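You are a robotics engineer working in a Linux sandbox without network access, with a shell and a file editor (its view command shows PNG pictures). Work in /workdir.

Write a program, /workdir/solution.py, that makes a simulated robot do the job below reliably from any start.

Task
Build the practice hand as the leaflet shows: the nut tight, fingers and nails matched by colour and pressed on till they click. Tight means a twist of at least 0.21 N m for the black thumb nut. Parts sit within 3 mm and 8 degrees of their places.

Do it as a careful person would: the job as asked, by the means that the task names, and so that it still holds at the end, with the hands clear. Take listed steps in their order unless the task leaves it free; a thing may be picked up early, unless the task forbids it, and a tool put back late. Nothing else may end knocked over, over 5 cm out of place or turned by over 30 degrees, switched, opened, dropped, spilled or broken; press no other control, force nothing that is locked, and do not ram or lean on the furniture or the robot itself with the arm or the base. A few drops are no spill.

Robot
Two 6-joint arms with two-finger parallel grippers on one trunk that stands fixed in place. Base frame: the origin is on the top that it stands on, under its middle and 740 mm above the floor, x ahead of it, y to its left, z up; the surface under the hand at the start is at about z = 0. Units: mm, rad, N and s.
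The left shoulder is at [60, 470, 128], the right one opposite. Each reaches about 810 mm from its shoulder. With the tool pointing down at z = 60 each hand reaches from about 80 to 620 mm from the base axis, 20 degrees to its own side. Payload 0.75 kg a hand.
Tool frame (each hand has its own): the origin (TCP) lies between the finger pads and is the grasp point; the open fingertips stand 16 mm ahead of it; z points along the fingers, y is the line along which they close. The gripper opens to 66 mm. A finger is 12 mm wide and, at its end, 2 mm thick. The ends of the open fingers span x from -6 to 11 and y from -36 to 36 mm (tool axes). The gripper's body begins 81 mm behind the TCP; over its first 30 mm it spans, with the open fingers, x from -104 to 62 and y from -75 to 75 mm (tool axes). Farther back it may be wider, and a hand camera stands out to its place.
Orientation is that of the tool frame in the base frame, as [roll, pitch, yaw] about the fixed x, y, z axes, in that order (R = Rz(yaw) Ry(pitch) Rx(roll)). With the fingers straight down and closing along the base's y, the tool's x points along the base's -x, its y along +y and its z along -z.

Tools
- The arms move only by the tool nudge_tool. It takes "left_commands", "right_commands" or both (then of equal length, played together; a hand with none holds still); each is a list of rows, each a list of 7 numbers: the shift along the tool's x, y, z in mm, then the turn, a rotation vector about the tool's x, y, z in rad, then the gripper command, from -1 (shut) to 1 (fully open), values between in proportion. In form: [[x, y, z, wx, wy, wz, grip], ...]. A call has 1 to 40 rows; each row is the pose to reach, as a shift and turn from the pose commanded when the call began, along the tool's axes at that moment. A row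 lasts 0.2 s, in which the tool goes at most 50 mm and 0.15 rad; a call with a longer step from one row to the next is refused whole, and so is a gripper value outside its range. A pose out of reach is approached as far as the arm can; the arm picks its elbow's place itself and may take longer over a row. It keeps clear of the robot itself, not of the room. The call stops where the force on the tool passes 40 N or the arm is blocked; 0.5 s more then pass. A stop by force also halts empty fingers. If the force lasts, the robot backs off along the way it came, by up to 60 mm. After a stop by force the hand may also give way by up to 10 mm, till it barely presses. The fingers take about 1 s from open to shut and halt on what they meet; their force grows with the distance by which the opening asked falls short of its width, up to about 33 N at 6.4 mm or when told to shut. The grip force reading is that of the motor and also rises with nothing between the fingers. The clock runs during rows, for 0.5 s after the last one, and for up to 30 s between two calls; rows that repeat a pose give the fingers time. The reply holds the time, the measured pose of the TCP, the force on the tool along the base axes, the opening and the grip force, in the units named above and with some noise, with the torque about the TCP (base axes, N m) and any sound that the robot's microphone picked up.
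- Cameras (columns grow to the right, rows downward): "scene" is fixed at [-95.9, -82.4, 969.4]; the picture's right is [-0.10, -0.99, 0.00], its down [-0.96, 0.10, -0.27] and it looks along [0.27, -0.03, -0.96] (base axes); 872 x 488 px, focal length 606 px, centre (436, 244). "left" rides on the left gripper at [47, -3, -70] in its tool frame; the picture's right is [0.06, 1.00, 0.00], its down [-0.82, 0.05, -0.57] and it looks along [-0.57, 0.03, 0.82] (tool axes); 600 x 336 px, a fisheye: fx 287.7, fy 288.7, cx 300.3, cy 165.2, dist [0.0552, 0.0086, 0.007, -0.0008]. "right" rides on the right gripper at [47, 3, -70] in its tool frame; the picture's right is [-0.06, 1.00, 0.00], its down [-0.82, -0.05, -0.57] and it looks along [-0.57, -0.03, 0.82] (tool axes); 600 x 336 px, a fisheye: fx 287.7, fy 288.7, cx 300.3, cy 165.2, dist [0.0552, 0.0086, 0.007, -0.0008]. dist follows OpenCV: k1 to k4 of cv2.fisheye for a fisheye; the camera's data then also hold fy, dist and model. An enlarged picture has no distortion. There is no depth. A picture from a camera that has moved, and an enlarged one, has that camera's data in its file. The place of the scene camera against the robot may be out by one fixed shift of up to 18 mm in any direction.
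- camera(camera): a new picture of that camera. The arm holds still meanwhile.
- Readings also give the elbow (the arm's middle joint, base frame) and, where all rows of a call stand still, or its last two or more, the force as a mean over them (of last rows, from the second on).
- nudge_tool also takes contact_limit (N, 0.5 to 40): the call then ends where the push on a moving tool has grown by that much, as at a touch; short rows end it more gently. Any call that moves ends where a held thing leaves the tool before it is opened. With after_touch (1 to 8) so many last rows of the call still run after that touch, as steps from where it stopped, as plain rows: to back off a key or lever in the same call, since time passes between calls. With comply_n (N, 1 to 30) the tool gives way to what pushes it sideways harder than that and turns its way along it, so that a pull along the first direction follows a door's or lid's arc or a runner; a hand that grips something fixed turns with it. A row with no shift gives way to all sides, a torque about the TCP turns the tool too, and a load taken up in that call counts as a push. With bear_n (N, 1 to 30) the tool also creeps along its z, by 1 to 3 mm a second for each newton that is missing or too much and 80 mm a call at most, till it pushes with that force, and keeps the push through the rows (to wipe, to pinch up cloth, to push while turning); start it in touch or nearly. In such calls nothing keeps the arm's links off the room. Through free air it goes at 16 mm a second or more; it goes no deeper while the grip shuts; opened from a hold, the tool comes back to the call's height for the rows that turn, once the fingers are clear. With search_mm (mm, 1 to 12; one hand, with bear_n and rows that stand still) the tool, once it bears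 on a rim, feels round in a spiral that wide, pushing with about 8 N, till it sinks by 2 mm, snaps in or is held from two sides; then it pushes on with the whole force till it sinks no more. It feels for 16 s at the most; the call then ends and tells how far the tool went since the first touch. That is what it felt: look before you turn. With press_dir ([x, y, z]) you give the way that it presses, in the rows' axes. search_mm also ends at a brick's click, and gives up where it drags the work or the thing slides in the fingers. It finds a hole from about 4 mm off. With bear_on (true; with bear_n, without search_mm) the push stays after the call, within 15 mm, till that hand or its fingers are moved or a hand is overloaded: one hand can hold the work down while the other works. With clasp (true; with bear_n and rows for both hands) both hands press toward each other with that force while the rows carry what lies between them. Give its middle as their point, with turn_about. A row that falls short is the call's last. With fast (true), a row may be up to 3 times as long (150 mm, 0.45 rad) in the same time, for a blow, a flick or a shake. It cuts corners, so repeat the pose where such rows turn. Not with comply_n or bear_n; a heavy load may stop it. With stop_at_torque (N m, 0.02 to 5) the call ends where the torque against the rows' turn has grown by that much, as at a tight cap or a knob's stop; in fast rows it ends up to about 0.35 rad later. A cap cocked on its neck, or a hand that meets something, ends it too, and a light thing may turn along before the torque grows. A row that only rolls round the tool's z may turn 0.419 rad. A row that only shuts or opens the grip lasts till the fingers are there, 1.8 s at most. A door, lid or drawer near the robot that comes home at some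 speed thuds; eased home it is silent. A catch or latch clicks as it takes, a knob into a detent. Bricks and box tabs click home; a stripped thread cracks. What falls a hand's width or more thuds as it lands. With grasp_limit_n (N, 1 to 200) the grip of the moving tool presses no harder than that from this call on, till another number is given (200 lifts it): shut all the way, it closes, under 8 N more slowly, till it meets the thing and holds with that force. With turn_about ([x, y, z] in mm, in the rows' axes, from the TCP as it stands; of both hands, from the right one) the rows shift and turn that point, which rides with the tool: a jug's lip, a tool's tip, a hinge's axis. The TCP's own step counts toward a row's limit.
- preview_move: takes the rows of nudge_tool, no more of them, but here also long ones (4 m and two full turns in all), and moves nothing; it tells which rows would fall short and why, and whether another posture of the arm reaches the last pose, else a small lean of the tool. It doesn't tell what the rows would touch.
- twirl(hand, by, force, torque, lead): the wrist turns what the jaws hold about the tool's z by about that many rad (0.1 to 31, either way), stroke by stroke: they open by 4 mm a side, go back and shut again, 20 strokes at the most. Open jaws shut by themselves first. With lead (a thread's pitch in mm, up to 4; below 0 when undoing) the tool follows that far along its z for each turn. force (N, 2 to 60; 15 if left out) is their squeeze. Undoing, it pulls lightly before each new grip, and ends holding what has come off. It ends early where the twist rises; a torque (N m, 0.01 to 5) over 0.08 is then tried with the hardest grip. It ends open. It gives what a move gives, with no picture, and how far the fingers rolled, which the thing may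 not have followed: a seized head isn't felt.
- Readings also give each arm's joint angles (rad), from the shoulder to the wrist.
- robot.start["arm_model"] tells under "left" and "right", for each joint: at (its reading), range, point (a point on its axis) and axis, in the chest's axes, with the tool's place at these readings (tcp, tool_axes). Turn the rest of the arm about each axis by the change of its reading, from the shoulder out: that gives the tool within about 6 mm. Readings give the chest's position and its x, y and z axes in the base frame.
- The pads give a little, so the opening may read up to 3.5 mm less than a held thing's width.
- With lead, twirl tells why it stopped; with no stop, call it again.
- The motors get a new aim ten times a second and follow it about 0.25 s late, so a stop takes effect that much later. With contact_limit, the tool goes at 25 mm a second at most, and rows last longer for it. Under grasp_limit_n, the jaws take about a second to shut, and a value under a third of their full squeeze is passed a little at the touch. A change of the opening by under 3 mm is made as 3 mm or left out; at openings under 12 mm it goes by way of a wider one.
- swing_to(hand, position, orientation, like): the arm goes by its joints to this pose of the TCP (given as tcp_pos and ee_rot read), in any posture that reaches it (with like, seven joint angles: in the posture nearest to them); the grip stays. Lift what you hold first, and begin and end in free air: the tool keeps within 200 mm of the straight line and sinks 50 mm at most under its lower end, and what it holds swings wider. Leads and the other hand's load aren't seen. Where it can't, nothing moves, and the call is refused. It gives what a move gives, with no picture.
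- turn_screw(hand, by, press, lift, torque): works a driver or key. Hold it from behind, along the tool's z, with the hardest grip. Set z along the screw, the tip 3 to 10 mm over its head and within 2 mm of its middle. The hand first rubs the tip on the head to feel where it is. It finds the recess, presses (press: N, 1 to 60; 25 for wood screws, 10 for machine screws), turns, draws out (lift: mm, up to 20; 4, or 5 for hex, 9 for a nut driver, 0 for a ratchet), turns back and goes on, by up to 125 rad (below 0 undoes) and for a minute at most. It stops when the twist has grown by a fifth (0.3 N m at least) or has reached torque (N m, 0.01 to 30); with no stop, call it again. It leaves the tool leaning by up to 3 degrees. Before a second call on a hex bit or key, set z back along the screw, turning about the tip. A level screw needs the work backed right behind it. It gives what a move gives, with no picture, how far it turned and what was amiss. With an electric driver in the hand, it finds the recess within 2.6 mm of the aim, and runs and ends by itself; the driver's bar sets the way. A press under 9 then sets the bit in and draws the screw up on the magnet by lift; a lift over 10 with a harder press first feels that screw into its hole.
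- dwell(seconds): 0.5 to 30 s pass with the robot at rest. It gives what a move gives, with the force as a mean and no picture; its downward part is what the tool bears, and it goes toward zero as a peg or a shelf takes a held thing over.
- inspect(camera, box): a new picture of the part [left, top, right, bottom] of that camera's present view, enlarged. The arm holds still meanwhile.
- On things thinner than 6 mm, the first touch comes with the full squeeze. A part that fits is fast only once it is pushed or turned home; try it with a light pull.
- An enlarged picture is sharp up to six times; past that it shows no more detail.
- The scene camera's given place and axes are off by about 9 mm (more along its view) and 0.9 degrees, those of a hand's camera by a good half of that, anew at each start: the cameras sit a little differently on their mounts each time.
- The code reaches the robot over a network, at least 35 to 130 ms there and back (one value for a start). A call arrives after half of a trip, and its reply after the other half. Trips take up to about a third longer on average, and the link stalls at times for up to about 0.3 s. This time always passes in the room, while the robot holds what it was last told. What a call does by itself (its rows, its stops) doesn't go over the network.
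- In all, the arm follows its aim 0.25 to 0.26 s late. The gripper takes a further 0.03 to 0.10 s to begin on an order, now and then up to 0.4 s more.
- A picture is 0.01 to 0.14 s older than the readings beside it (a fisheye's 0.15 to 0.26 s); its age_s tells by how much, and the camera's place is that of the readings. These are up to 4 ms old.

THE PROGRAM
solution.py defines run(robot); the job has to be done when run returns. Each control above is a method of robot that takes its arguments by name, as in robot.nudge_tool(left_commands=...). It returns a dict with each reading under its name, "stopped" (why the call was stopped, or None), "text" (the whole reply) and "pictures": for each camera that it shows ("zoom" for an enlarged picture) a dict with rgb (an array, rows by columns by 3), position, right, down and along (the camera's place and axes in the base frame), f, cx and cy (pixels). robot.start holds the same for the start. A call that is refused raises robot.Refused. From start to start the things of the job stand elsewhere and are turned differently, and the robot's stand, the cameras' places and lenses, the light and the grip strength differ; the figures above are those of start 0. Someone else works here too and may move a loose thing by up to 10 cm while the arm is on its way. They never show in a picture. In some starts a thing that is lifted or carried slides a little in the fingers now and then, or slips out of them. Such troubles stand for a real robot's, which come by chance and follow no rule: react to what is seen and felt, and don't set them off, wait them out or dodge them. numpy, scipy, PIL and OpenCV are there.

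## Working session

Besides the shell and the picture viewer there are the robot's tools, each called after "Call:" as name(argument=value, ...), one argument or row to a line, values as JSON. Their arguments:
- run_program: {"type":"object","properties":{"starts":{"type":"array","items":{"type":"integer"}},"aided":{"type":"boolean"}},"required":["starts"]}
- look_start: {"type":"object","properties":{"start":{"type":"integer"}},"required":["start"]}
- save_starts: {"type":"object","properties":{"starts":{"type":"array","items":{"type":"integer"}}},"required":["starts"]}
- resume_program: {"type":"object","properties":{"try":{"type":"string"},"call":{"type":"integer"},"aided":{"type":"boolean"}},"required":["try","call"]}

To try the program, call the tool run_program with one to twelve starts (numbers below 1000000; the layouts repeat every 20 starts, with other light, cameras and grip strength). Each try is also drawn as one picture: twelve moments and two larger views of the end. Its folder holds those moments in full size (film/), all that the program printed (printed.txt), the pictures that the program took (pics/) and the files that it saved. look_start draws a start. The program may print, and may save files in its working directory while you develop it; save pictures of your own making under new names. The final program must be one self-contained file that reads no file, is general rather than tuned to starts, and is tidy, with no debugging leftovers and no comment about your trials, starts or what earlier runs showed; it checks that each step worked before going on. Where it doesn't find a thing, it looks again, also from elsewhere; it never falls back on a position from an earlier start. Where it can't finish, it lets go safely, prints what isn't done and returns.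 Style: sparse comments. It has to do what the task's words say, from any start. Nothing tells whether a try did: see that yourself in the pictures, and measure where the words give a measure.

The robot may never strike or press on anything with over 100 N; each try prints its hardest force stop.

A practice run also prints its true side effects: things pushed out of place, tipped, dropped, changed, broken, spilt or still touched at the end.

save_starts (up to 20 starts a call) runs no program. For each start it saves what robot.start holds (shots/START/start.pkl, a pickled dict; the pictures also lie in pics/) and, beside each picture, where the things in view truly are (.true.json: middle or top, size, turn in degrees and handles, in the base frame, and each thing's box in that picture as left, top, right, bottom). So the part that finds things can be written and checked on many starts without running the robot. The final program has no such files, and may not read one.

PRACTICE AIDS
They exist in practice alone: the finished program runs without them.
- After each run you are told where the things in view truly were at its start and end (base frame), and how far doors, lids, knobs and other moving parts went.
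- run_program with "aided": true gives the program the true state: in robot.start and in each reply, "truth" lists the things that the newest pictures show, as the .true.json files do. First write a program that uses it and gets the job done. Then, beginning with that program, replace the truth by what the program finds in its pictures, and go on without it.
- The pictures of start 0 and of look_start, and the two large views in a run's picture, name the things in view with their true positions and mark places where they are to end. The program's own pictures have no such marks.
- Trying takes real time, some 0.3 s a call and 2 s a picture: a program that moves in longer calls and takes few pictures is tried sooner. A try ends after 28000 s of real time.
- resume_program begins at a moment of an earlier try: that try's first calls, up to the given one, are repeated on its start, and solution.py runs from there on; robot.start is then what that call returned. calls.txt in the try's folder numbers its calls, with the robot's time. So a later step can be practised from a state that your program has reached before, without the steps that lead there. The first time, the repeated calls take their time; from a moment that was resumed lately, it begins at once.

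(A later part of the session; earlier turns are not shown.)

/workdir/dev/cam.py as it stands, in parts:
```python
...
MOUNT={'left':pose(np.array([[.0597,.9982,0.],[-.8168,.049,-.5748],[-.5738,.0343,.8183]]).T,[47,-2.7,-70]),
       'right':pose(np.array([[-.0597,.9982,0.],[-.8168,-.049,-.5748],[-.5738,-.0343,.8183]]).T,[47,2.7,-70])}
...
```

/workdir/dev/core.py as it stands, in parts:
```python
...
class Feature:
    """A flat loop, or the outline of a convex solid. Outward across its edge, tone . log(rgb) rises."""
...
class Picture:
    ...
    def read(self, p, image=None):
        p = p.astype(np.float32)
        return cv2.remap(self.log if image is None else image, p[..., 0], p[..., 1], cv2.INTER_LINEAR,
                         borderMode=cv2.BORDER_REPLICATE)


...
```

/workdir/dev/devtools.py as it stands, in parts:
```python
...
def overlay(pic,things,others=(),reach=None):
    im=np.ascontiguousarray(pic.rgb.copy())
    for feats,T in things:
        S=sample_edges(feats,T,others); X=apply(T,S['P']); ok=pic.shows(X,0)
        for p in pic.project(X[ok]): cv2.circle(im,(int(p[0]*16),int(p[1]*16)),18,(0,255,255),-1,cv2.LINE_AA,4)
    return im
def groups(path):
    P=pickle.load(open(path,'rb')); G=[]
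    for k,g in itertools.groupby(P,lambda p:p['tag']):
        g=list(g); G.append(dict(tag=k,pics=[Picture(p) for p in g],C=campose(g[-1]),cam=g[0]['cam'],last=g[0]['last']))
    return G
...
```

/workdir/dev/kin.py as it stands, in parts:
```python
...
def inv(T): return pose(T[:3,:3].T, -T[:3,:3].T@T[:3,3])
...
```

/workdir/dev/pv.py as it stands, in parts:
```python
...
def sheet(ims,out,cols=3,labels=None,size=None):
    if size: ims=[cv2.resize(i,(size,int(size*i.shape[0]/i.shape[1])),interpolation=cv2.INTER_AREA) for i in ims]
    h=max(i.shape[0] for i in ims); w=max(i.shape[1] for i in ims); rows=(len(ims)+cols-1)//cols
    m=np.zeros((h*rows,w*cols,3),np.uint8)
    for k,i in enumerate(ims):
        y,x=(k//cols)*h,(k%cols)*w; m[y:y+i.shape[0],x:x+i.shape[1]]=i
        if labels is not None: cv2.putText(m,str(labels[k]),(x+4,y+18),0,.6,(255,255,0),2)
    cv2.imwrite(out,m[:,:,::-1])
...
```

```bash
cd /workdir; cat dev/core.py
```

```text
import cv2
import numpy as np
from scipy.spatial import ConvexHull
from scipy.spatial.transform import Rotation as Rot

# ---------------------------------------------------------------- geometry

DEG = np.pi / 180


def rotv(v):
    return Rot.from_rotvec(v).as_matrix()


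def logr(R):
    return Rot.from_matrix(R).as_rotvec()


def rx(a):
    return rotv([a, 0, 0])


def ry(a):
    return rotv([0, a, 0])


def rz(a):
    return rotv([0, 0, a])


def pose(R=np.eye(3), p=(0, 0, 0)):
    T = np.eye(4)
    T[:3, :3], T[:3, 3] = R, p
    return T


def shift(x=0., y=0., z=0.):
    return pose(p=(x, y, z))


def flat(x, y, z, yaw=0.):
    return pose(rz(yaw), (x, y, z))


def inv(T):
    return pose(T[:3, :3].T, -T[:3, :3].T @ T[:3, 3])


def apply(T, P):
    return np.asarray(P, float) @ T[:3, :3].T + T[:3, 3]


def twist(v):
    return pose(rotv(v[3:]), v[:3])


def untwist(T):
    return np.r_[T[:3, 3], logr(T[:3, :3])]


def yaw_of(T):
    return np.arctan2(T[1, 0] - T[0, 1], T[0, 0] + T[1, 1])


def tilt_of(T):
    return np.arccos(np.clip(T[2, 2], -1, 1))


def wrap(a):
    return (a + np.pi) % (2 * np.pi) - np.pi


def norm(v):
    return float(np.linalg.norm(v))


def unit(v):
    v = np.asarray(v, float)
    return v / np.maximum(np.linalg.norm(v, axis=-1, keepdims=True), 1e-12)


def ring(x, y, z, r, n=24, phase=0.):
    a = phase + np.arange(n) * 2 * np.pi / n
    return np.c_[x + r * np.cos(a), y + r * np.sin(a), np.full(n, z)]


def rect(x, y, z, length, width, r=0., n=4):
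    out = []
    for k, (sx, sy) in enumerate(((1, 1), (-1, 1), (-1, -1), (1, -1))):
        for a in (k + np.linspace(0, 1, n + 1 if r else 1)) * np.pi / 2:
            out.append([x + sx * (length / 2 - r) + r * np.cos(a), y + sy * (width / 2 - r) + r * np.sin(a), z])
    return np.array(out)


def prism(outline, z):
    return np.vstack([outline, np.c_[outline[:, :2], np.full(len(outline), z)]])


# ---------------------------------------------------------------- edge fitting

class Feature:
    """A flat loop, or the outline of a convex solid. Outward across its edge, tone . log(rgb) rises."""

    def __init__(self, name, verts, tone, solid, step=1.5, sigma=.08, keep=None, hides=None):
        self.name, self.verts, self.solid, self.step, self.sigma, self.keep = name, verts, solid, step, sigma, keep
        self.tone = None if tone is None else np.array(tone, float)
        self.planes = None
        if solid if hides is None else hides:
            self.planes = np.unique(ConvexHull(verts).equations.round(5), axis=0)

    def edges(self, T):
        """Pairs of vertex numbers, clockwise in the picture, for the part at T in the camera's frame."""
        X = apply(T, self.verts)
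        if self.solid:
            d = unit(X.mean(0))
            if (X @ d).min() < 1:
                return np.zeros(0, int), np.zeros(0, int)
            a = unit(np.cross([0, 1, .01], d))
            uv = np.c_[X @ a, X @ np.cross(d, a)] / (X @ d)[:, None]
            i = ConvexHull(uv).vertices
        else:
            i = np.arange(len(X))[::-1]
            if unit(np.cross(X - X[0], np.roll(X, -1, 0) - X[0]).sum(0)) @ unit(X.mean(0)) > -.15:
                i = i[:0]
        return i, np.roll(i, -1)

    def samples(self, T):
        i, j = self.edges(T)
        if len(i) == 0:
            return i, j, np.zeros(0)
        ends = np.r_[0, np.cumsum(np.linalg.norm(self.verts[j] - self.verts[i], axis=1))]
        n = max(int(ends[-1] / self.step), 6)
        s = (np.arange(n) + .5) * ends[-1] / n
        k = np.searchsorted(ends, s) - 1
        i, j, w = i[k], j[k], (s - ends[k]) / (ends[k + 1] - ends[k])
        if self.keep:
            ok = self.keep(self.verts[i] * (1 - w[:, None]) + self.verts[j] * w[:, None])
            i, j, w = i[ok], j[ok], w[ok]
        return i, j, w


def hidden(X, things, margin=.4, skip=None):
    """Which camera-frame points lie behind a solid of the (features, pose) pairs."""
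    out = np.zeros(len(X), bool)
    for feats, T in things:
        back = inv(T)
        eye, P = back[:3, 3], apply(back, X)
        for f in feats:
            if f.planes is None or f is skip:
                continue
            a = f.planes[:, :3] @ eye + f.planes[:, 3] - margin
            b = (P - eye) @ f.planes[:, :3].T
            t = -a / np.where(np.abs(b) < 1e-9, 1e-9, b)
            enter = np.where(b < 0, t, 0).max(1)
            leave = np.where(b >= 0, t, np.inf).min(1)
            out |= (enter < leave) & (enter < 1 - (4 * margin + .5) / np.linalg.norm(X, axis=1))
    return out


class Picture:
    def __init__(self, p):
        self.f, self.centre, self.rgb = p["f"], np.array([p["cx"], p["cy"]]) - .5, p["rgb"]
        self.log = np.log(cv2.GaussianBlur(p["rgb"].astype(np.float32), (0, 0), .8) + 12)
        self.size = np.array(p["rgb"].shape[1::-1])

    def project(self, X):
        return X[..., :2] / np.maximum(X[..., 2:], 1e-3) * self.f + self.centre

    def shows(self, X, border=4):
        p = self.project(X)
        return (X[..., 2] > 5) & (p > border).all(-1) & (p < self.size - border).all(-1)

    def read(self, p, image=None):
        p = p.astype(np.float32)
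        return cv2.remap(self.log if image is None else image, p[..., 0], p[..., 1], cv2.INTER_LINEAR,
                         borderMode=cv2.BORDER_REPLICATE)


def sample_edges(feats, T, others=(), margin=.4):
    rows = []
    for k, f in enumerate(feats):
        if f.tone is None:
            continue
        i, j, w = f.samples(T)
        if len(i):
            P = f.verts[i] * (1 - w[:, None]) + f.verts[j] * w[:, None]
            X = apply(T, P)
            ok = (X[:, 2] > 10) & ~hidden(X, [(feats, T)], .1, f) & ~hidden(X, others, margin)
            rows.append(np.c_[P, unit(f.verts[j] - f.verts[i]), np.tile([*f.tone, f.sigma, k], (len(i), 1)), i, j, w][ok])
    S = np.vstack(rows) if rows else np.zeros((0, 14))
    return dict(P=S[:, :3], along=S[:, 3:6], tone=S[:, 6:9], sigma=S[:, 9], feature=S[:, 10].astype(int), ijw=S[:, 11:])


def find_edges(pictures, S, T, reach):
    """Searches across each sampled edge, reach mm either way; gives the plane through the eye and what it finds."""
    X = apply(T, S["P"])
    n = len(X)
    plane, strength, grain, seen = np.zeros((n, 3)), np.zeros(n), np.ones(n), np.zeros(n, bool)
    X2 = apply(T, S["P"] + .1 * S["along"])
    for pic in sorted(pictures, key=lambda p: -p.f):
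        k = np.flatnonzero(pic.shows(X) & ~seen)
        if len(k) == 0:
            continue
        seen[k] = True
        p = pic.project(X[k])
        t = unit(pic.project(X2[k]) - p)
        out = np.c_[t[:, 1], -t[:, 0]]
        m = unit(np.cross(X[k], X2[k]))
        px_mm = pic.f / X[k, 2] / np.hypot(m[:, 0], m[:, 1])
        span = np.maximum(reach * px_mm, 2.5)
        half = int(np.clip(span.max(), 5, 24))
        step = np.maximum(span / half, .5)
        offs = np.arange(-half - 2, half + 3)[None, :] * step[:, None]
        line = p[:, None] + offs[..., None] * out[:, None]
        prof = sum(pic.read(line + a * t[:, None]) for a in (-1.5, 0, 1.5)) / 3
        prof = np.einsum("nsc,nc->ns", prof, S["tone"][k])
        g = (prof[:, 2:] - prof[:, :-2]) / np.minimum(step, 1.5)[:, None]
        peak = np.where((g[:, 1:-1] >= g[:, :-2]) & (g[:, 1:-1] >= g[:, 2:]), g[:, 1:-1], 0)
        best = np.argmax(peak * np.exp(-.7 * (np.arange(-half, half + 1) / half) ** 2), 1)
        r = np.arange(len(k))
        a, b, c = g[r, best], g[r, best + 1], g[r, best + 2]
        d = (best - half + np.clip((c - a) / np.maximum(2 * (2 * b - a - c), 1e-6), -.5, .5)) * step
        q = (p + d[:, None] * out - pic.centre) / pic.f
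        plane[k] = unit(np.c_[out, -(q * out).sum(1)])
        strength[k], grain[k] = peak[r, best], np.maximum(step / 2, 1) / px_mm
    return plane, strength, grain, seen


class Fit:
    def __init__(self, T, cov, good, seen):
        self.T, self.cov, self.good, self.seen = T, cov, good, seen

    def share(self, *names):
        pick = [n for n in self.seen if not names or n.startswith(names)]
        return sum(self.good[n] for n in pick) / max(sum(self.seen[n] for n in pick), 1)

    def count(self, *names):
        return sum(v for n, v in self.good.items() if not names or n.startswith(names))

    def spread(self, point=(0, 0, 0)):
        J = np.c_[np.eye(3), np.cross(np.eye(3), point).T]
        return np.sqrt(np.diag(J @ self.cov @ J.T))


def fit(views, feats, T, prior, reach=4., floor=.05, centre=None):
    """Refines a part's pose T. views: (pictures, camera pose, other things); prior: sigmas along and about its axes."""
    W0 = np.diag(1 / np.square(np.r_[prior[:3], np.multiply(prior[3:], DEG)]))
    centre = T if centre is None else centre
    reaches = [reach]
    while reaches[-1] > .6:
        reaches.append(max(reaches[-1] * .6, .5))
    for reach in [reach] + reaches + [.5]:
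        rows = []
        for pictures, cam, others in views:
            back = inv(cam)
            S = sample_edges(feats, back @ T, [(f, back @ U) for f, U in others], .3 + reach / 3)
            plane, strength, grain, seen = find_edges(pictures, S, back @ T, reach)
            m = plane @ cam[:3, :3].T
            rows.append(np.c_[S["P"], m, m @ cam[:3, 3], np.hypot(S["sigma"], .35 * grain),
                              np.clip(strength / floor - 1, 0, 1), S["feature"]][seen])
        A = np.vstack(rows)
        P, m, level, sigma, trust = A[:, :3], A[:, 3:6], A[:, 6], A[:, 7], A[:, 8]
        for cut in (2 * reach, reach, reach * .6, reach * .4):
            e = (apply(T, P) * m).sum(1) - level
            w = trust * np.clip(1 - (e / np.maximum(cut, 3 * sigma)) ** 2, 0, 1) ** 2 / (sigma ** 2 + (reach / 10) ** 2)
            local = m @ T[:3, :3]
            J = np.c_[local, np.cross(P, local)]
            H = J.T @ (J * w[:, None]) / 4 + W0
            T = T @ twist(-np.linalg.solve(H, J.T @ (w * e) / 4 + W0 @ untwist(inv(centre) @ T)))
    good, seen = {}, {}
    for k, ok in zip(A[:, 9].astype(int), (trust > .3) & (np.abs(e) < 2.5 * sigma)):
        name = feats[k].name
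        good[name], seen[name] = good.get(name, 0) + int(ok), seen.get(name, 0) + 1
    return Fit(T, np.linalg.inv(H), good, seen)


DARK, LIGHT = np.full(3, 1 / 3), np.full(3, -1 / 3)
TONES = {"blue": (.6, 0, -.6), "green": (.5, -.7, .2), "yellow": (0, -.7, .7), "orange": (-.6, 0, .6), "pink": (-.5, 1, -.5)}
```

```bash
cd /workdir; cat dev/devtools.py dev/m5.py dev/pv.py; cat dev/m3.py
```

```text
import pickle,itertools,sys
exec(open('/workdir/dev/core.py').read())
exec(open('/workdir/dev/cam.py').read())
from pv import sheet
np.set_printoptions(precision=2,suppress=True,linewidth=200)
def overlay(pic,things,others=(),reach=None):
    im=np.ascontiguousarray(pic.rgb.copy())
    for feats,T in things:
        S=sample_edges(feats,T,others); X=apply(T,S['P']); ok=pic.shows(X,0)
        for p in pic.project(X[ok]): cv2.circle(im,(int(p[0]*16),int(p[1]*16)),18,(0,255,255),-1,cv2.LINE_AA,4)
    return im
def groups(path):
    P=pickle.load(open(path,'rb')); G=[]
    for k,g in itertools.groupby(P,lambda p:p['tag']):
        g=list(g); G.append(dict(tag=k,pics=[Picture(p) for p in g],C=campose(g[-1]),cam=g[0]['cam'],last=g[0]['last']))
    return G
def coarse_rot(pics,feats,T,others=(),rng=7,st=.7):
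    pic=min(pics,key=lambda p:p.f); S=sample_edges(feats,T,others); X=apply(T,S['P']); X2=apply(T,S['P']+S['along'])
    best=(-1,None)
    for a in np.arange(-rng,rng+.1,st):
        for b in np.arange(-rng,rng+.1,st):
          for c in (-4,-2,0,2,4):
            R=rotv(np.array([a,b,c])*DEG); p=pic.project(X@R.T); t=unit(pic.project(X2@R.T)-p); o=np.c_[t[:,1],-t[:,0]]
            v=np.einsum('nc,nc->n',pic.read((p+3*o)[None])[0]-pic.read((p-3*o)[None])[0],S['tone'])
            s=np.clip(v,-.3,.3).sum()
            if s>best[0]: best=(s,R)
    return pose(best[1])@T
def ba(build,t,free,views,reaches=(4,3,2,1.5,1,.7,.5,.5),fixcam=False,floor=.04,camprior=(10,10,10,3,3,3),verbose=True,psig=5.):
    """views: dicts with pics,T (world->camera), optional occ (camera frame), optional 'arg' for build"""
    t=dict(t); nf=len(free)
    for reach in reaches:
        cache={}
        def model(arg):
            if arg not in cache:
                b=(lambda tt: build(tt)) if arg is None else (lambda tt: build(tt,arg))
                F=b(t); off=np.cumsum([0]+[len(f.verts) for f in F]); V=np.vstack([f.verts for f in F]); dV=[]
                for k in free:
                    u=dict(t); u[k]+=1e-3; dV.append((np.vstack([f.verts for f in b(u)])-V)/1e-3)
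                cache[arg]=(F,off,np.array(dV))
            return cache[arg]
        blocks=[]
        for n,v in enumerate(views):
            F,off,dV=model(v.get('arg'))
            S=sample_edges(F,v['T'],v.get('occ',()),.3+reach/3); pl,st,gr,seen=find_edges(v['pics'],S,v['T'],reach)
            X=apply(v['T'],S['P']); e=(X*pl).sum(1); loc=pl@v['T'][:3,:3]
            i=off[S['feature']]+S['ijw'][:,0].astype(int); j=off[S['feature']]+S['ijw'][:,1].astype(int); w=S['ijw'][:,2:]
            J=np.zeros((len(e),nf+6*len(views)))
            if nf: J[:,:nf]=np.einsum('knc,nc->nk',dV[:,i]*(1-w)+dV[:,j]*w,loc)
            if not fixcam: J[:,nf+6*n:nf+6*n+6]=np.c_[pl,np.cross(X,pl)]
            ok=seen&(st>floor)
            blocks.append((J[ok],e[ok],np.hypot(S['sigma'],.35*gr)[ok],np.clip(st/floor-1,0,1)[ok],np.array([F[k].name for k in S['feature']])[ok],np.full(ok.sum(),n)))
        J,e0,sg,tr,names,vi=[np.concatenate(x) for x in zip(*blocks)]
        W0=np.diag(np.r_[np.full(nf,1/psig**2),np.tile(1/np.square(np.r_[camprior[:3],np.multiply(camprior[3:],DEG)]),len(views))])
        d=np.zeros(J.shape[1])
        for cut in (2*reach,reach*1.5,reach,reach,reach*.7,reach*.7):
            e=e0+J@d; w=tr*np.clip(1-(e/np.maximum(cut,3*sg))**2,0,1)**2/(sg**2+(reach/10)**2)
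            H=J.T@(J*w[:,None])/4+W0; d=-np.linalg.solve(H,J.T@(w*e0)/4)
        for k,x in zip(free,d): t[k]+=x
        for n,v in enumerate(views): v['T']=twist(d[nf+6*n:nf+6*n+6])@v['T']
    if verbose:
        sd=np.sqrt(np.diag(np.linalg.inv(H)))
        print(' '.join(f'{k}={t[k]:.2f}'+(f'(±{s:.2f})' if s>.08 else '') for k,s in zip(free,sd)))
        e=e0+J@d
        print(' '.join(f'{n}:{(abs(e[names==n])<2.5*sg[names==n]).sum()}/{(names==n).sum()},{np.median(abs(e[names==n])):.2f}' for n in dict.fromkeys(names)))
    return t
src=open('m3.py').read().split("if __name__")[0]
src=src.replace("rect(t['ox'],0,14,235,190,t['r'],4)","rect(t['ox'],0,t['top'],t['PL'],t['PW'],t['r'],4)").replace("(P[:,2]>16)","(P[:,2]>19)").replace("rect(t['Dx'],t['Dy'],8,","rect(t['Dx'],t['Dy'],t['Dz'],").replace("(1,0,-1),False,6,.3","(1,0,-1),False,10,.6")
src=src.replace("rect(0,0,20,74,46)","rect(0,0,t['bh'],t['bl'],t['bw'])").replace("ring(s*t['bx'],0,20,","ring(s*t['bx'],0,t['bh'],")
exec(src)
if __name__=='__main__':
    P=pickle.load(open('../runs/005_start9/pics.pkl','rb'))
    for k,g in itertools.groupby(P,lambda p:p['tag']):
        g=list(g); D=np.array([untwist(inv(campose(g[-1]))@campose(p)) for p in g]); print(k,abs(D[:,:3]).max().round(2),(abs(D[:,3:]).max()*1000).round(2),end='; ')
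    print()
    G=groups('../runs/005_start9/pics.pkl'); t,Ts=pickle.load(open('T4.pkl','rb'))
    for g,T in zip(G,Ts): g['T']=T
    t.update(top=16,PL=235,PW=190,Dz=8,bh=20,bl=74,bw=46)
    free=[k for k in t if k not in ('tz','PL','nx0','bh')]
    t=ba(everything,t,free,G,(1.5,1,1,.7,.5,.5,.5),psig=2)
    pickle.dump((t,[g['T'] for g in G]),open('T5.pkl','wb'))
import pickle,sys,numpy as np,cv2
def sheet(ims,out,cols=3,labels=None,size=None):
    if size: ims=[cv2.resize(i,(size,int(size*i.shape[0]/i.shape[1])),interpolation=cv2.INTER_AREA) for i in ims]
    h=max(i.shape[0] for i in ims); w=max(i.shape[1] for i in ims); rows=(len(ims)+cols-1)//cols
    m=np.zeros((h*rows,w*cols,3),np.uint8)
    for k,i in enumerate(ims):
        y,x=(k//cols)*h,(k%cols)*w; m[y:y+i.shape[0],x:x+i.shape[1]]=i
        if labels is not None: cv2.putText(m,str(labels[k]),(x+4,y+18),0,.6,(255,255,0),2)
    cv2.imwrite(out,m[:,:,::-1])
if __name__=='__main__':
    P=pickle.load(open(sys.argv[1],'rb')); idx=eval(sys.argv[2])
    sheet([P[i]['rgb'] for i in idx],'/workdir/v/a.png',int(sys.argv[3]),list(idx),int(sys.argv[4]) if len(sys.argv)>4 else None)
exec(open('devtools.py').read())
COL=['blue','green','yellow','orange','pink']
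def moved(F,T):
    return [Feature(f.name,apply(T,f.verts),f.tone,f.solid,f.step,f.sigma,(lambda P,k=f.keep,B=inv(T):k(apply(B,P))) if f.keep else None) for f in F]
def plate(t):
    F=[Feature('plate',prism(rect(t['ox'],0,14,235,190,t['r'],4),8.),DARK,True,4,.15)]
    for k in range(7):
        x,y,z=t[f'x{k}'],t[f'y{k}'],t['za'] if k<2 else t['zb']
        F.append(Feature('postside',prism(ring(x,y,z-.5,4.45,20),14),DARK,True,2,.15,keep=lambda P,z=z:(P[:,2]>16)&(P[:,2]<z-2)))
        F.append(Feature('posttop',ring(x,y,z,4.0,20),LIGHT,False,2,.2))
    F.append(Feature('stud',prism(ring(0,0,62,4,20),14),DARK,True,2,.15,keep=lambda P:(P[:,2]>16)&(P[:,2]<52)))
    F.append(Feature('pin',prism(ring(t['px'],0,52,4,20),14),DARK,True,2,.15,keep=lambda P:(P[:,2]>16)&(P[:,2]<48)))
    return F
def finger(t,c):
    return [Feature('dot'+c,ring(0,0,t['dz'],t['dr'],24),TONES[c],False,1),
            Feature('slot'+c,rect(t['s'+c],0,t['sz'],t['sl'],t['sw']),DARK,False,1)]
ST=np.array([0,.3,1,2.5,5,8,12,16,22,30])/30
def nail(t,c):
    V=[]
    for s in ST:
        x=s*t['nL']; e=np.sqrt(max(1-(1-min(x/t['na'],1))**2,1e-4)); eh=np.sqrt(max(1-(1-min(x/t['nb'],1))**2,1e-4))
        w=t['nw'+c]*e*(1-t['ntap']*max(s-.45,0)); top=t['nz0']+(t['nh']-t['nz0'])*eh
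        for a in np.linspace(0,np.pi,13):
            V.append([t['nx0']+x,w*np.sign(np.cos(a))*abs(np.cos(a))**t['np'],t['nz0']+(top-t['nz0'])*max(np.sin(a),0)**t['nq']])
    return [Feature('nail'+c,np.array(V),TONES[c],True,1)]
def palm(t):
    F=[Feature('hole',ring(0,0,t['hz0'],t['hr'],24),DARK,False,1),Feature('hole',ring(t['hx'],0,t['hz1'],t['hr'],24),DARK,False,1)]
    for c in COL:
        T=flat(t['gx'+c],t['gy'+c],0,t['ga'+c]*DEG)
        V=np.vstack([rect(0,0,t['gz'],t['gl']-1,t['gw']-1,.2,2),prism(rect(0,0,t['gz']-.5,t['gl'],t['gw'],.6,2),t['tz'])])
        F+=moved([Feature('peg'+c,V,TONES[c],True,.8,keep=lambda P:P[:,2]>t['tz']+1)],T)
    return F
def block(t):
    return [Feature('block',prism(rect(0,0,20,74,46),0),TONES['pink'],True,2)]+[Feature('bhole',ring(s*t['bx'],0,20,t['br'],24),DARK,False,1) for s in(-1,1)]
def nut(t):
    return [Feature('nut',prism(ring(0,0,t['uz'],t['ur'],12),0),DARK,True,1.5,keep=lambda P:P[:,2]>1),Feature('uhole',ring(0,0,t['uz'],t['uh'],24),DARK,False,1)]
t=dict(ox=-84.7,r=19.5,px=-37,za=34.1,zb=38,dz=16.5,dr=4,sz=12,sl=8.8,sw=4.8,sblue=38.5,sgreen=55,syellow=64,sorange=58,spink=41,
  nL=30,na=13,nb=7,ntap=.08,nz0=0,nh=5,nx0=-10,np=.8,nq=.8,hz0=22,hz1=22,hr=4.5,hx=-37,gz=10,gl=8,gw=4.5,tz=4,bx=18.5,br=4.7,uz=15,ur=15,uh=4)
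for k,(x,y) in enumerate([(-.23,20),(-.23,-20),(19.17,79.54),(-69.17,57.03),(-88.87,20.81),(-82.94,-19.88),(-56.41,-51.29)]): t.update({f'x{k}':x-86,f'y{k}':y})
W=flat(231+84.7,-41,0)
for c,w,(x,y),(nx,ny) in zip(COL,(8,8,8,7.7,7.7),[(287,-178),(131,-180),(340,-178),(183,-179),(235,-179)],[(185,-304),(339,-302),(235,-302),(288,-301),(133,-304)]):
    t.update({'nw'+c:w,'fx'+c:x-W[0,3],'fy'+c:y-W[1,3],'fa'+c:-90,'qx'+c:nx-W[0,3],'qy'+c:ny+5-W[1,3],'qa'+c:-90})
for c,(x,y),a in zip(COL,[(273.6,235.6),(213.5,221.6),(207.4,197.8),(207.9,173.3),(215.5,149.5)],(122,156,172,188,204)):
    p=rz(-1.5*DEG)@[x-323.1,y-188.5,0]; t.update({'gx'+c:p[0],'gy'+c:p[1],'ga'+c:a})
t.update(Px=327.5-W[0,3],Py=168.5-W[1,3],Pa=0,Bx=110-W[0,3],By=251-W[1,3],Ba=115,Ux=163-W[0,3],Uy=93-W[1,3],Ua=0,Dx=234-W[0,3],Dy=0,Da=0,DL=600,DW=280)
def right(t):
    F=plate(t)+[Feature('board',rect(t['Dx'],t['Dy'],8,t['DW'],t['DL'])@rz(t['Da']*DEG).T,(1,0,-1),False,6,.3)]
    for c in COL:
        F+=moved(finger(t,c),flat(t['fx'+c],t['fy'+c],8,t['fa'+c]*DEG))+moved(nail(t,c),flat(t['qx'+c],t['qy'+c],22,t['qa'+c]*DEG))
    return F
def left(t):
    return right(t)[:18]+moved(palm(t),flat(t['Px'],t['Py'],8,t['Pa']*DEG))+moved(block(t),flat(t['Bx'],t['By'],8,t['Ba']*DEG))+moved(nut(t),flat(t['Ux'],t['Uy'],8,t['Ua']*DEG))
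def everything(t): return right(t)+left(t)[18:]
if __name__=='__main__':
    G=groups('../runs/005_start9/pics.pkl')
    F=everything(t)
    g=G[0]; g['T']=fit([(g['pics'],np.eye(4),[])],F[:17],shift(-11,0,0)@inv(g['C'])@W,[20,20,5,1,1,2],12).T
    ims=[]
    sc=[g]
    t=ba(everything,t,[a+c for a in('fx','fy','qx','qy') for c in COL]+['Px','Py','Bx','By','Ux','Uy','Dx','Dy'],sc,(5,4,3,2,1),fixcam=True)
    F=everything(t)
    for g in G[1:]:
        C=g['C'].copy()
        if g['cam']=='right':
            E=rotv(np.array([1.7,1.4,.5])*DEG); tcp=np.array(g['last']['right_tcp_pos']); C=pose(E@C[:3,:3],C[:3,3]+C[:3,:3]@MOUNT['right'][:3,:3].T@[5,-1,0]+[-2,-4,5])
        T=coarse_rot(g['pics'],F,inv(C)@W,rng=3 if g['cam']=='right' else 6,st=.6)
        f=fit([(g['pics'],np.eye(4),[])],F,T,[20,20,20,5,5,5],5); g['T']=f.T
        C=W@inv(f.T); print(g['tag'],C[:3,3]-g['C'][:3,3],logr(C[:3,:3]@g['C'][:3,:3].T)/DEG,f.count(),round(f.share(),2))
    pickle.dump((t,[g['T'] for g in G]),open('T3.pkl','wb'))
    sheet([overlay(g['pics'][k],[(F,g['T'])]) for g,k in ((G[0],0),(G[0],6),(G[8],0),(G[11],5),(G[14],0),(G[15],2))],'../v/a.png',3,size=560)
```

```bash
cd /workdir; cat dev/t3.py dev/t4.py dev/m6.py; cat runs/006_start9/calls.txt | head -40; ls shots/0 shots/0/pics; python3 -c "
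import json;d=json.load(open('shots/0/pics/'+[f for f in __import__('os').listdir('shots/0/pics') if 'scene' in f and 'true' in f][0]));print(json.dumps(d)[:3500])"
```

```text
def run(robot):
    d=Dev(robot)
    def look(h,tag,targets,tips=False):
        d.rec(robot.dwell(seconds=1),kind='dwell')
        d.zoom(h,[0,0,600,336],tag)
        C=rpose(d.last,h)@MOUNT[h]
        for P,rad in targets:
            x=(inv(C)@np.r_[P,1])[:3]
            u,v=x[:2]/x[2]
            d.zoom(h,box_for(FISH,u,v,rad/x[2]*np.sqrt(1+u*u+v*v)),tag)
        if tips:
            w=d.last[h+'_width']/2
            for sg in ((-1,1) if w>12 else (0,)): d.zoom(h,box_for(FISH,sg*(w+8)/90,0,.33),tag)
    th={t['name']:np.array(t['centre']) for t in robot.start['truth']}
    pl=th['black trainer plate']*[1,1,0]
    PT=[(pl+[0,0,20],135)]
    d.line('left',down(300,400,220))
    for h in ('right','left'):
        sg=1 if h=='left' else -1
        for k,(g,yaw) in enumerate([(1,0),(.3,-.7),(-.3,-1.4),(-1,-2.1),(-.6,-2.8),(1,.6)]):
            d.g[h]=g
            d.line(h,down(pl[0]+10,pl[1]+sg*110,150,yaw*sg),hold=5); look(h,f'{h}{k}',PT,True)
        d.line(h,down(300,sg*400,220))
    if robot.start['pictures']['scene']['f']==563.0:
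      for k,(g,yaw) in enumerate([(0,0),(0,1.57),(-1,.8)]):
        d.g['right']=g
        d.line('right',down(pl[0],pl[1]-20,110,yaw),hold=5); look('right',f'R{k}',PT,True)
        d.line('left',pose(rz(-1.57)@ry(-.75)@DOWN,[pl[0],pl[1]+150,130])); look('left',f'X{k}',PT+[(pl+[0,-20,130],60)])
    d.save()
def run(robot):
    d=Dev(robot); h='right'
    T=down(260,-60,130); r=d.swing(h,T)
    rad=np.array([200,410,0.]); rad/=np.linalg.norm(rad); tan=np.cross([0,0,1],rad)
    for name,v,st,n in (('rad',rad,.25,24),('tan',tan,.25,16),('z',np.array([0,0,-1.]),1,24)):
        for k in list(range(1,n+1))+list(range(n-1,-1,-1)):
            d.rows(h,[pose(T[:3,:3],T[:3,3]+v*st*k)],tag=(name,k*st))
    d.save()
exec(open("m5.py").read().rsplit("if __name__",1)[0])
import kin
from scipy.optimize import least_squares
G=groups('../runs/005_start9/pics.pkl'); t,Ts=pickle.load(open('T5.pkl','rb'))
for h in ('right','left'):
    D=[]
    for g,T in zip(G,Ts):
        if g['cam']!=h: continue
        T=T.copy(); T[:3,3]*=.998
        q=kin.ik(h,g['C']@inv(MOUNT[h]),kin.rq(g['last'],h)); D.append((g['tag'],q,W@inv(T)))
    def grav(q):
        T,J=kin.fk(h,q,True); tcp=T[:3,3]; wr=tcp-200*T[:3,2]; r=lambda p:np.hypot(*(p-kin.SH[h])[:2])
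        el=306*np.sin(q[1]+.197)
        return np.array([(el*.5+r(wr)*.5)/500,(r(wr)-el)/300,(r(tcp)-r(wr))/200])
    for flex in (0,1):
        def res(x,show=False):
            out=[]
            for tag,q,C in D:
                d=x[:6].copy(); d[[1,2,4]]+=flex*x[12:15]*grav(q)
                M=kin.fk(h,q+d*DEG)@twist(np.r_[x[6:9],x[9:12]*DEG])@MOUNT[h]
                A=C@inv(MOUNT[h]); B=M@inv(MOUNT[h]); e=np.r_[A[:3,3]-B[:3,3],logr(A[:3,:3]@B[:3,:3].T)/DEG]
                out.append(e/[1,1,1,.2,.2,.2])
                if show: print(tag,e,(np.linalg.solve(kin.fk(h,q,True)[1],e*[1,1,1,DEG,DEG,DEG])/DEG))
            return np.r_[np.ravel(out),x/([3]*6+[5]*3+[.5]*3+[2]*3)]
        r=least_squares(res,np.zeros(15)); print(h,flex,r.x,r.cost)
    res(r.x,True)
1 1.4 s nudge_tool
2 4.8 s nudge_tool
3 6.4 s dwell
4 6.5 s inspect
5 6.5 s inspect
6 6.7 s inspect
7 6.8 s inspect
8 9.6 s nudge_tool
9 11.2 s dwell
10 11.2 s inspect
11 11.3 s inspect
12 11.4 s inspect
13 11.5 s inspect
14 14.3 s nudge_tool
15 15.9 s dwell
16 16.0 s inspect
17 16.1 s inspect
18 16.2 s inspect
19 19.0 s nudge_tool
20 20.6 s dwell
21 20.7 s inspect
22 20.8 s inspect
23 20.9 s inspect
24 24.6 s nudge_tool
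25 26.1 s dwell
26 26.2 s inspect
27 26.3 s inspect
28 26.4 s inspect
29 30.3 s nudge_tool
30 31.9 s dwell
31 32.0 s inspect
32 32.1 s inspect
33 32.2 s inspect
34 32.3 s inspect
35 34.8 s nudge_tool
36 38.8 s nudge_tool
37 40.4 s dwell
38 40.5 s inspect
39 40.5 s inspect
40 40.6 s inspect
shots/0:
pics
start.pkl

shots/0/pics:
000_left.json
000_left.png
000_left.true.json
000_right.json
000_right.png
000_right.true.json
000_scene.json
000_scene.png
000_scene.true.json
{"time_s": 0.0, "things": [{"name": "black trainer plate", "centre": [233.0, -40.0, 44.0], "size": [190.0, 235.0, 72.0], "yaw": -90.0, "tilt": 0, "foot_top_z": [8.0, 80.0], "box": [329, 150, 455, 295]}, {"name": "pink wrist block", "centre": [42.0, 184.0, 10.0], "size": [46.0, 74.0, 20.0], "yaw": -4.0, "tilt": 0, "foot_top_z": [0.0, 20.0], "box": [232, 335, 284, 367]}, {"name": "practice palm", "centre": [301.0, 205.0, 19.0], "size": [108.0, 149.0, 22.0], "yaw": -76.0, "tilt": 0, "foot_top_z": [8.0, 30.0], "box": [210, 154, 283, 240]}, {"name": "wrist washer", "centre": [235.0, 95.0, 17.0], "size": [22.0, 22.0, 2.0], "yaw": -90.0, "tilt": 0, "foot_top_z": [16.0, 18.0], "box": [301, 220, 315, 233]}, {"name": "black thumb nut", "centre": [165.0, 95.0, 16.0], "size": [30.0, 30.0, 15.0], "yaw": -90.0, "tilt": 0, "foot_top_z": [8.0, 23.0], "box": [300, 258, 320, 277]}, {"name": "practice thumb", "centre": [287.0, -197.0, 16.0], "size": [57.0, 45.0, 16.0], "yaw": 58.0, "tilt": 0, "foot_top_z": [8.0, 25.0], "box": [464, 173, 499, 186]}, {"name": "index finger", "centre": [131.0, -205.0, 16.0], "size": [44.0, 73.0, 16.0], "yaw": 24.0, "tilt": 0, "foot_top_z": [8.0, 25.0], "box": [475, 262, 522, 276]}, {"name": "middle finger", "centre": [340.0, -210.0, 16.0], "size": [28.0, 83.0, 16.0], "yaw": 8.0, "tilt": 0, "foot_top_z":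 [8.0, 25.0], "box": [460, 144, 509, 158]}, {"name": "ring finger", "centre": [183.0, -207.0, 16.0], "size": [26.0, 77.0, 16.0], "yaw": -8.0, "tilt": 0, "foot_top_z": [8.0, 25.0], "box": [471, 231, 519, 245]}, {"name": "little finger", "centre": [235.0, -198.0, 16.0], "size": [37.0, 59.0, 16.0], "yaw": -24.0, "tilt": 0, "foot_top_z": [8.0, 25.0], "box": [468, 203, 505, 215]}, {"name": "blue false nail", "centre": [184.0, -302.0, 22.0], "size": [31.0, 25.0, 12.0], "yaw": 58.0, "tilt": 0, "foot_top_z": [16.0, 28.0], "box": [543, 225, 562, 235]}, {"name": "green false nail", "centre": [338.0, -302.0, 22.0], "size": [23.0, 31.0, 12.0], "yaw": 24.0, "tilt": 0, "foot_top_z": [16.0, 28.0], "box": [528, 138, 547, 148]}, {"name": "yellow false nail", "centre": [235.0, -301.0, 22.0], "size": [18.0, 31.0, 12.0], "yaw": 8.0, "tilt": 0, "foot_top_z": [16.0, 28.0], "box": [538, 195, 557, 205]}, {"name": "orange false nail", "centre": [288.0, -301.0, 22.0], "size": [18.0, 31.0, 12.0], "yaw": -8.0, "tilt": 0, "foot_top_z": [16.0, 28.0], "box": [533, 167, 552, 176]}, {"name": "pink false nail", "centre": [132.0, -302.0, 22.0], "size": [23.0, 31.0, 12.0], "yaw": -24.0, "tilt": 0, "foot_top_z": [16.0, 28.0], "box": [548, 256, 567, 266]}, {"name": "hand parts board", "centre": [235.0, -40.0, 11.0], "size": [600.0, 280.0, 22.0], "yaw": -90.0, "tilt": 0, "foot_top_z": [0.0, 22.0], "box": [209, 126, 583, 323]}]}
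```

View /workdir/start0/pics/000_scene.png

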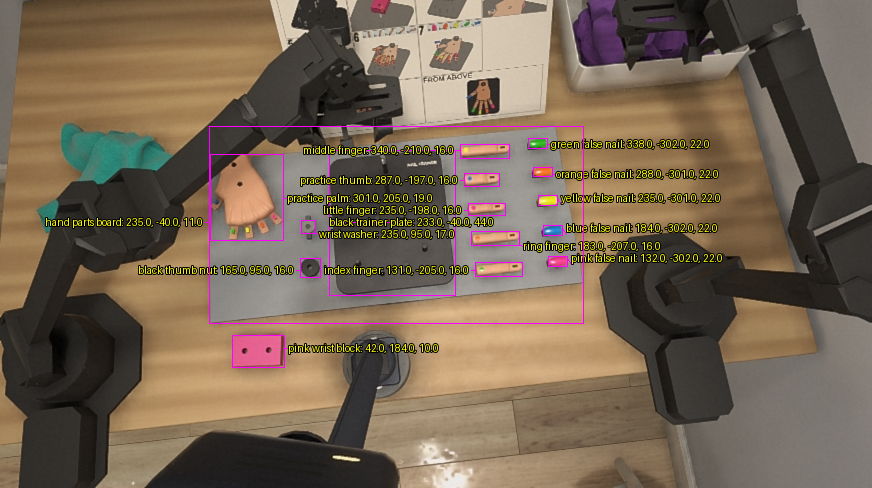

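```bash
cd /workdir/dev; python3 -c "
import pickle
P=pickle.load(open('../runs/006_start9/pics.pkl','rb'))
for i,p in enumerate(P): print(i,p['tag'],round(p['f']),p['last'][p['cam']+'_width'],end=' | ')
"; python3 pv.py ../runs/006_start9/pics.pkl "[0,2,3,4,6,7,8,10,11]" 3 520
```

```text
0 right0 176 65.9 | 1 right0 314 65.9 | 2 right0 914 65.9 | 3 right0 908 65.9 | 4 right1 176 42.8 | 5 right1 454 42.8 | 6 right1 912 42.8 | 7 right1 906 42.8 | 8 right2 176 23.0 | 9 right2 552 23.0 | 10 right2 906 23.0 | 11 right3 176 0.0 | 12 right3 550 0.0 | 13 right3 906 0.0 | 14 right4 176 13.0 | 15 right4 449 13.0 | 16 right4 906 13.0 | 17 right5 176 65.9 | 18 right5 232 65.9 | 19 right5 914 65.9 | 20 right5 908 65.9 | 21 left0 176 65.9 | 22 left0 312 65.9 | 23 left0 914 65.9 | 24 left0 908 65.9 | 25 left1 176 42.8 | 26 left1 442 42.8 | 27 left1 912 42.8 | 28 left1 906 42.8 | 29 left2 176 23.0 | 30 left2 545 23.0 | 31 left2 906 23.0 | 32 left3 176 0.0 | 33 left3 543 0.0 | 34 left3 906 0.0 | 35 left4 176 13.0 | 36 left4 441 13.0 | 37 left4 906 13.0 | 38 left5 176 65.9 | 39 left5 222 65.9 | 40 left5 914 65.9 | 41 left5 908 65.9 | 42 R0 176 33.1 | 43 R0 223 33.1 | 44 R0 910 33.1 | 45 R0 910 33.1 | 46 X0 176 65.9 | 47 X0 300 65.9 | 48 X0 300 65.9 | 49 R1 176 33.1 | 50 R1 224 33.1 | 51 R1 910 33.1 | 52 R1 910 33.1 | 53 X1 176 65.9 | 54 X1 302 65.9 | 55 X1 310 65.9 | 56 R2 176 0.0 | 57 R2 177 0.0 | 58 R2 906 0.0 | 59 X2 176 65.9 | 60 X2 304 65.9 | 61 X2 319 65.9 | 
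```

View /workdir/v/a.png

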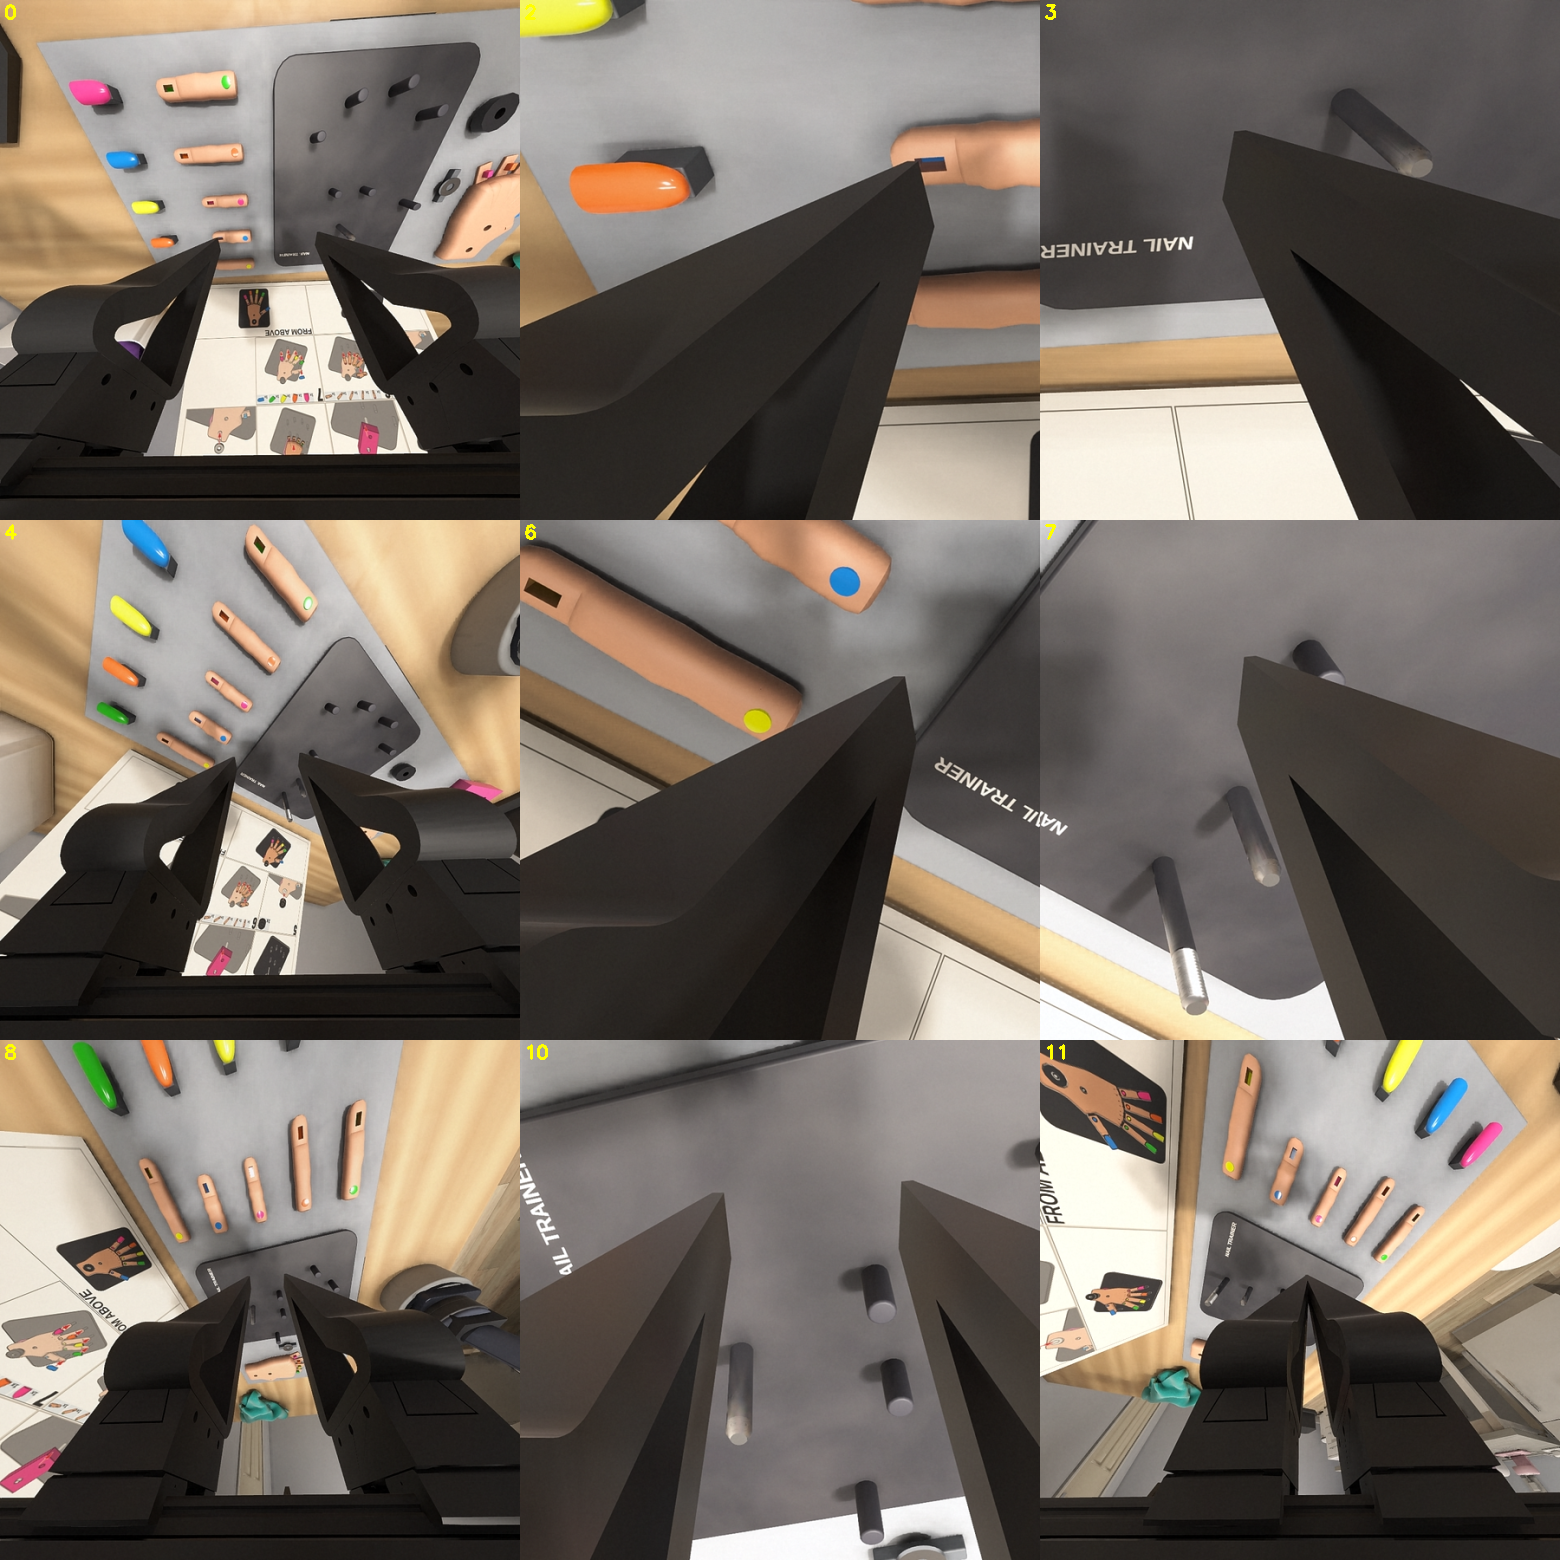

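```bash
cd /workdir/dev; cat > g1.py <<'E'
exec(open("m5.py").read().rsplit("if __name__",1)[0])
def jaws(t,w):
    F=[]
    for s in(-1,1):
        V=[[t['xa'],0,16],[t['xb'],0,16],[t['xa'],t['th'],16],[t['xb'],t['th'],16],
           [t['xc'],t['yi'],-14],[t['xd'],t['yi'],-14],[t['xc'],t['yo'],-14],[t['xd'],t['yo'],-14]]
        V=(np.array(V,float)+[0,w/2+t['w0'],0])*[1,s,1]
        F.append(Feature('jaw%d'%s,V,DARK,True,.7,keep=lambda P:P[:,2]>-8))
    return F
t=dict(xa=-6,xb=6,th=2,xc=-6,xd=14,yi=0,yo=12,w0=0)
if __name__=='__main__':
    ims=[]
    for st in (9,1):
      G=groups(f'../runs/006_start{st}/pics.pkl')
      for g in (G[0],G[2],G[6],G[8]):
        w=g['last'][g['cam']+'_width']
        for p in g['pics'][2:]:
            ims.append(overlay(p,[(jaws(t,w),inv(MOUNT[g['cam']]))]))
    sheet(ims,'../v/a.png',4,size=400)
E
python3 g1.py
```

```text
(no output)
```

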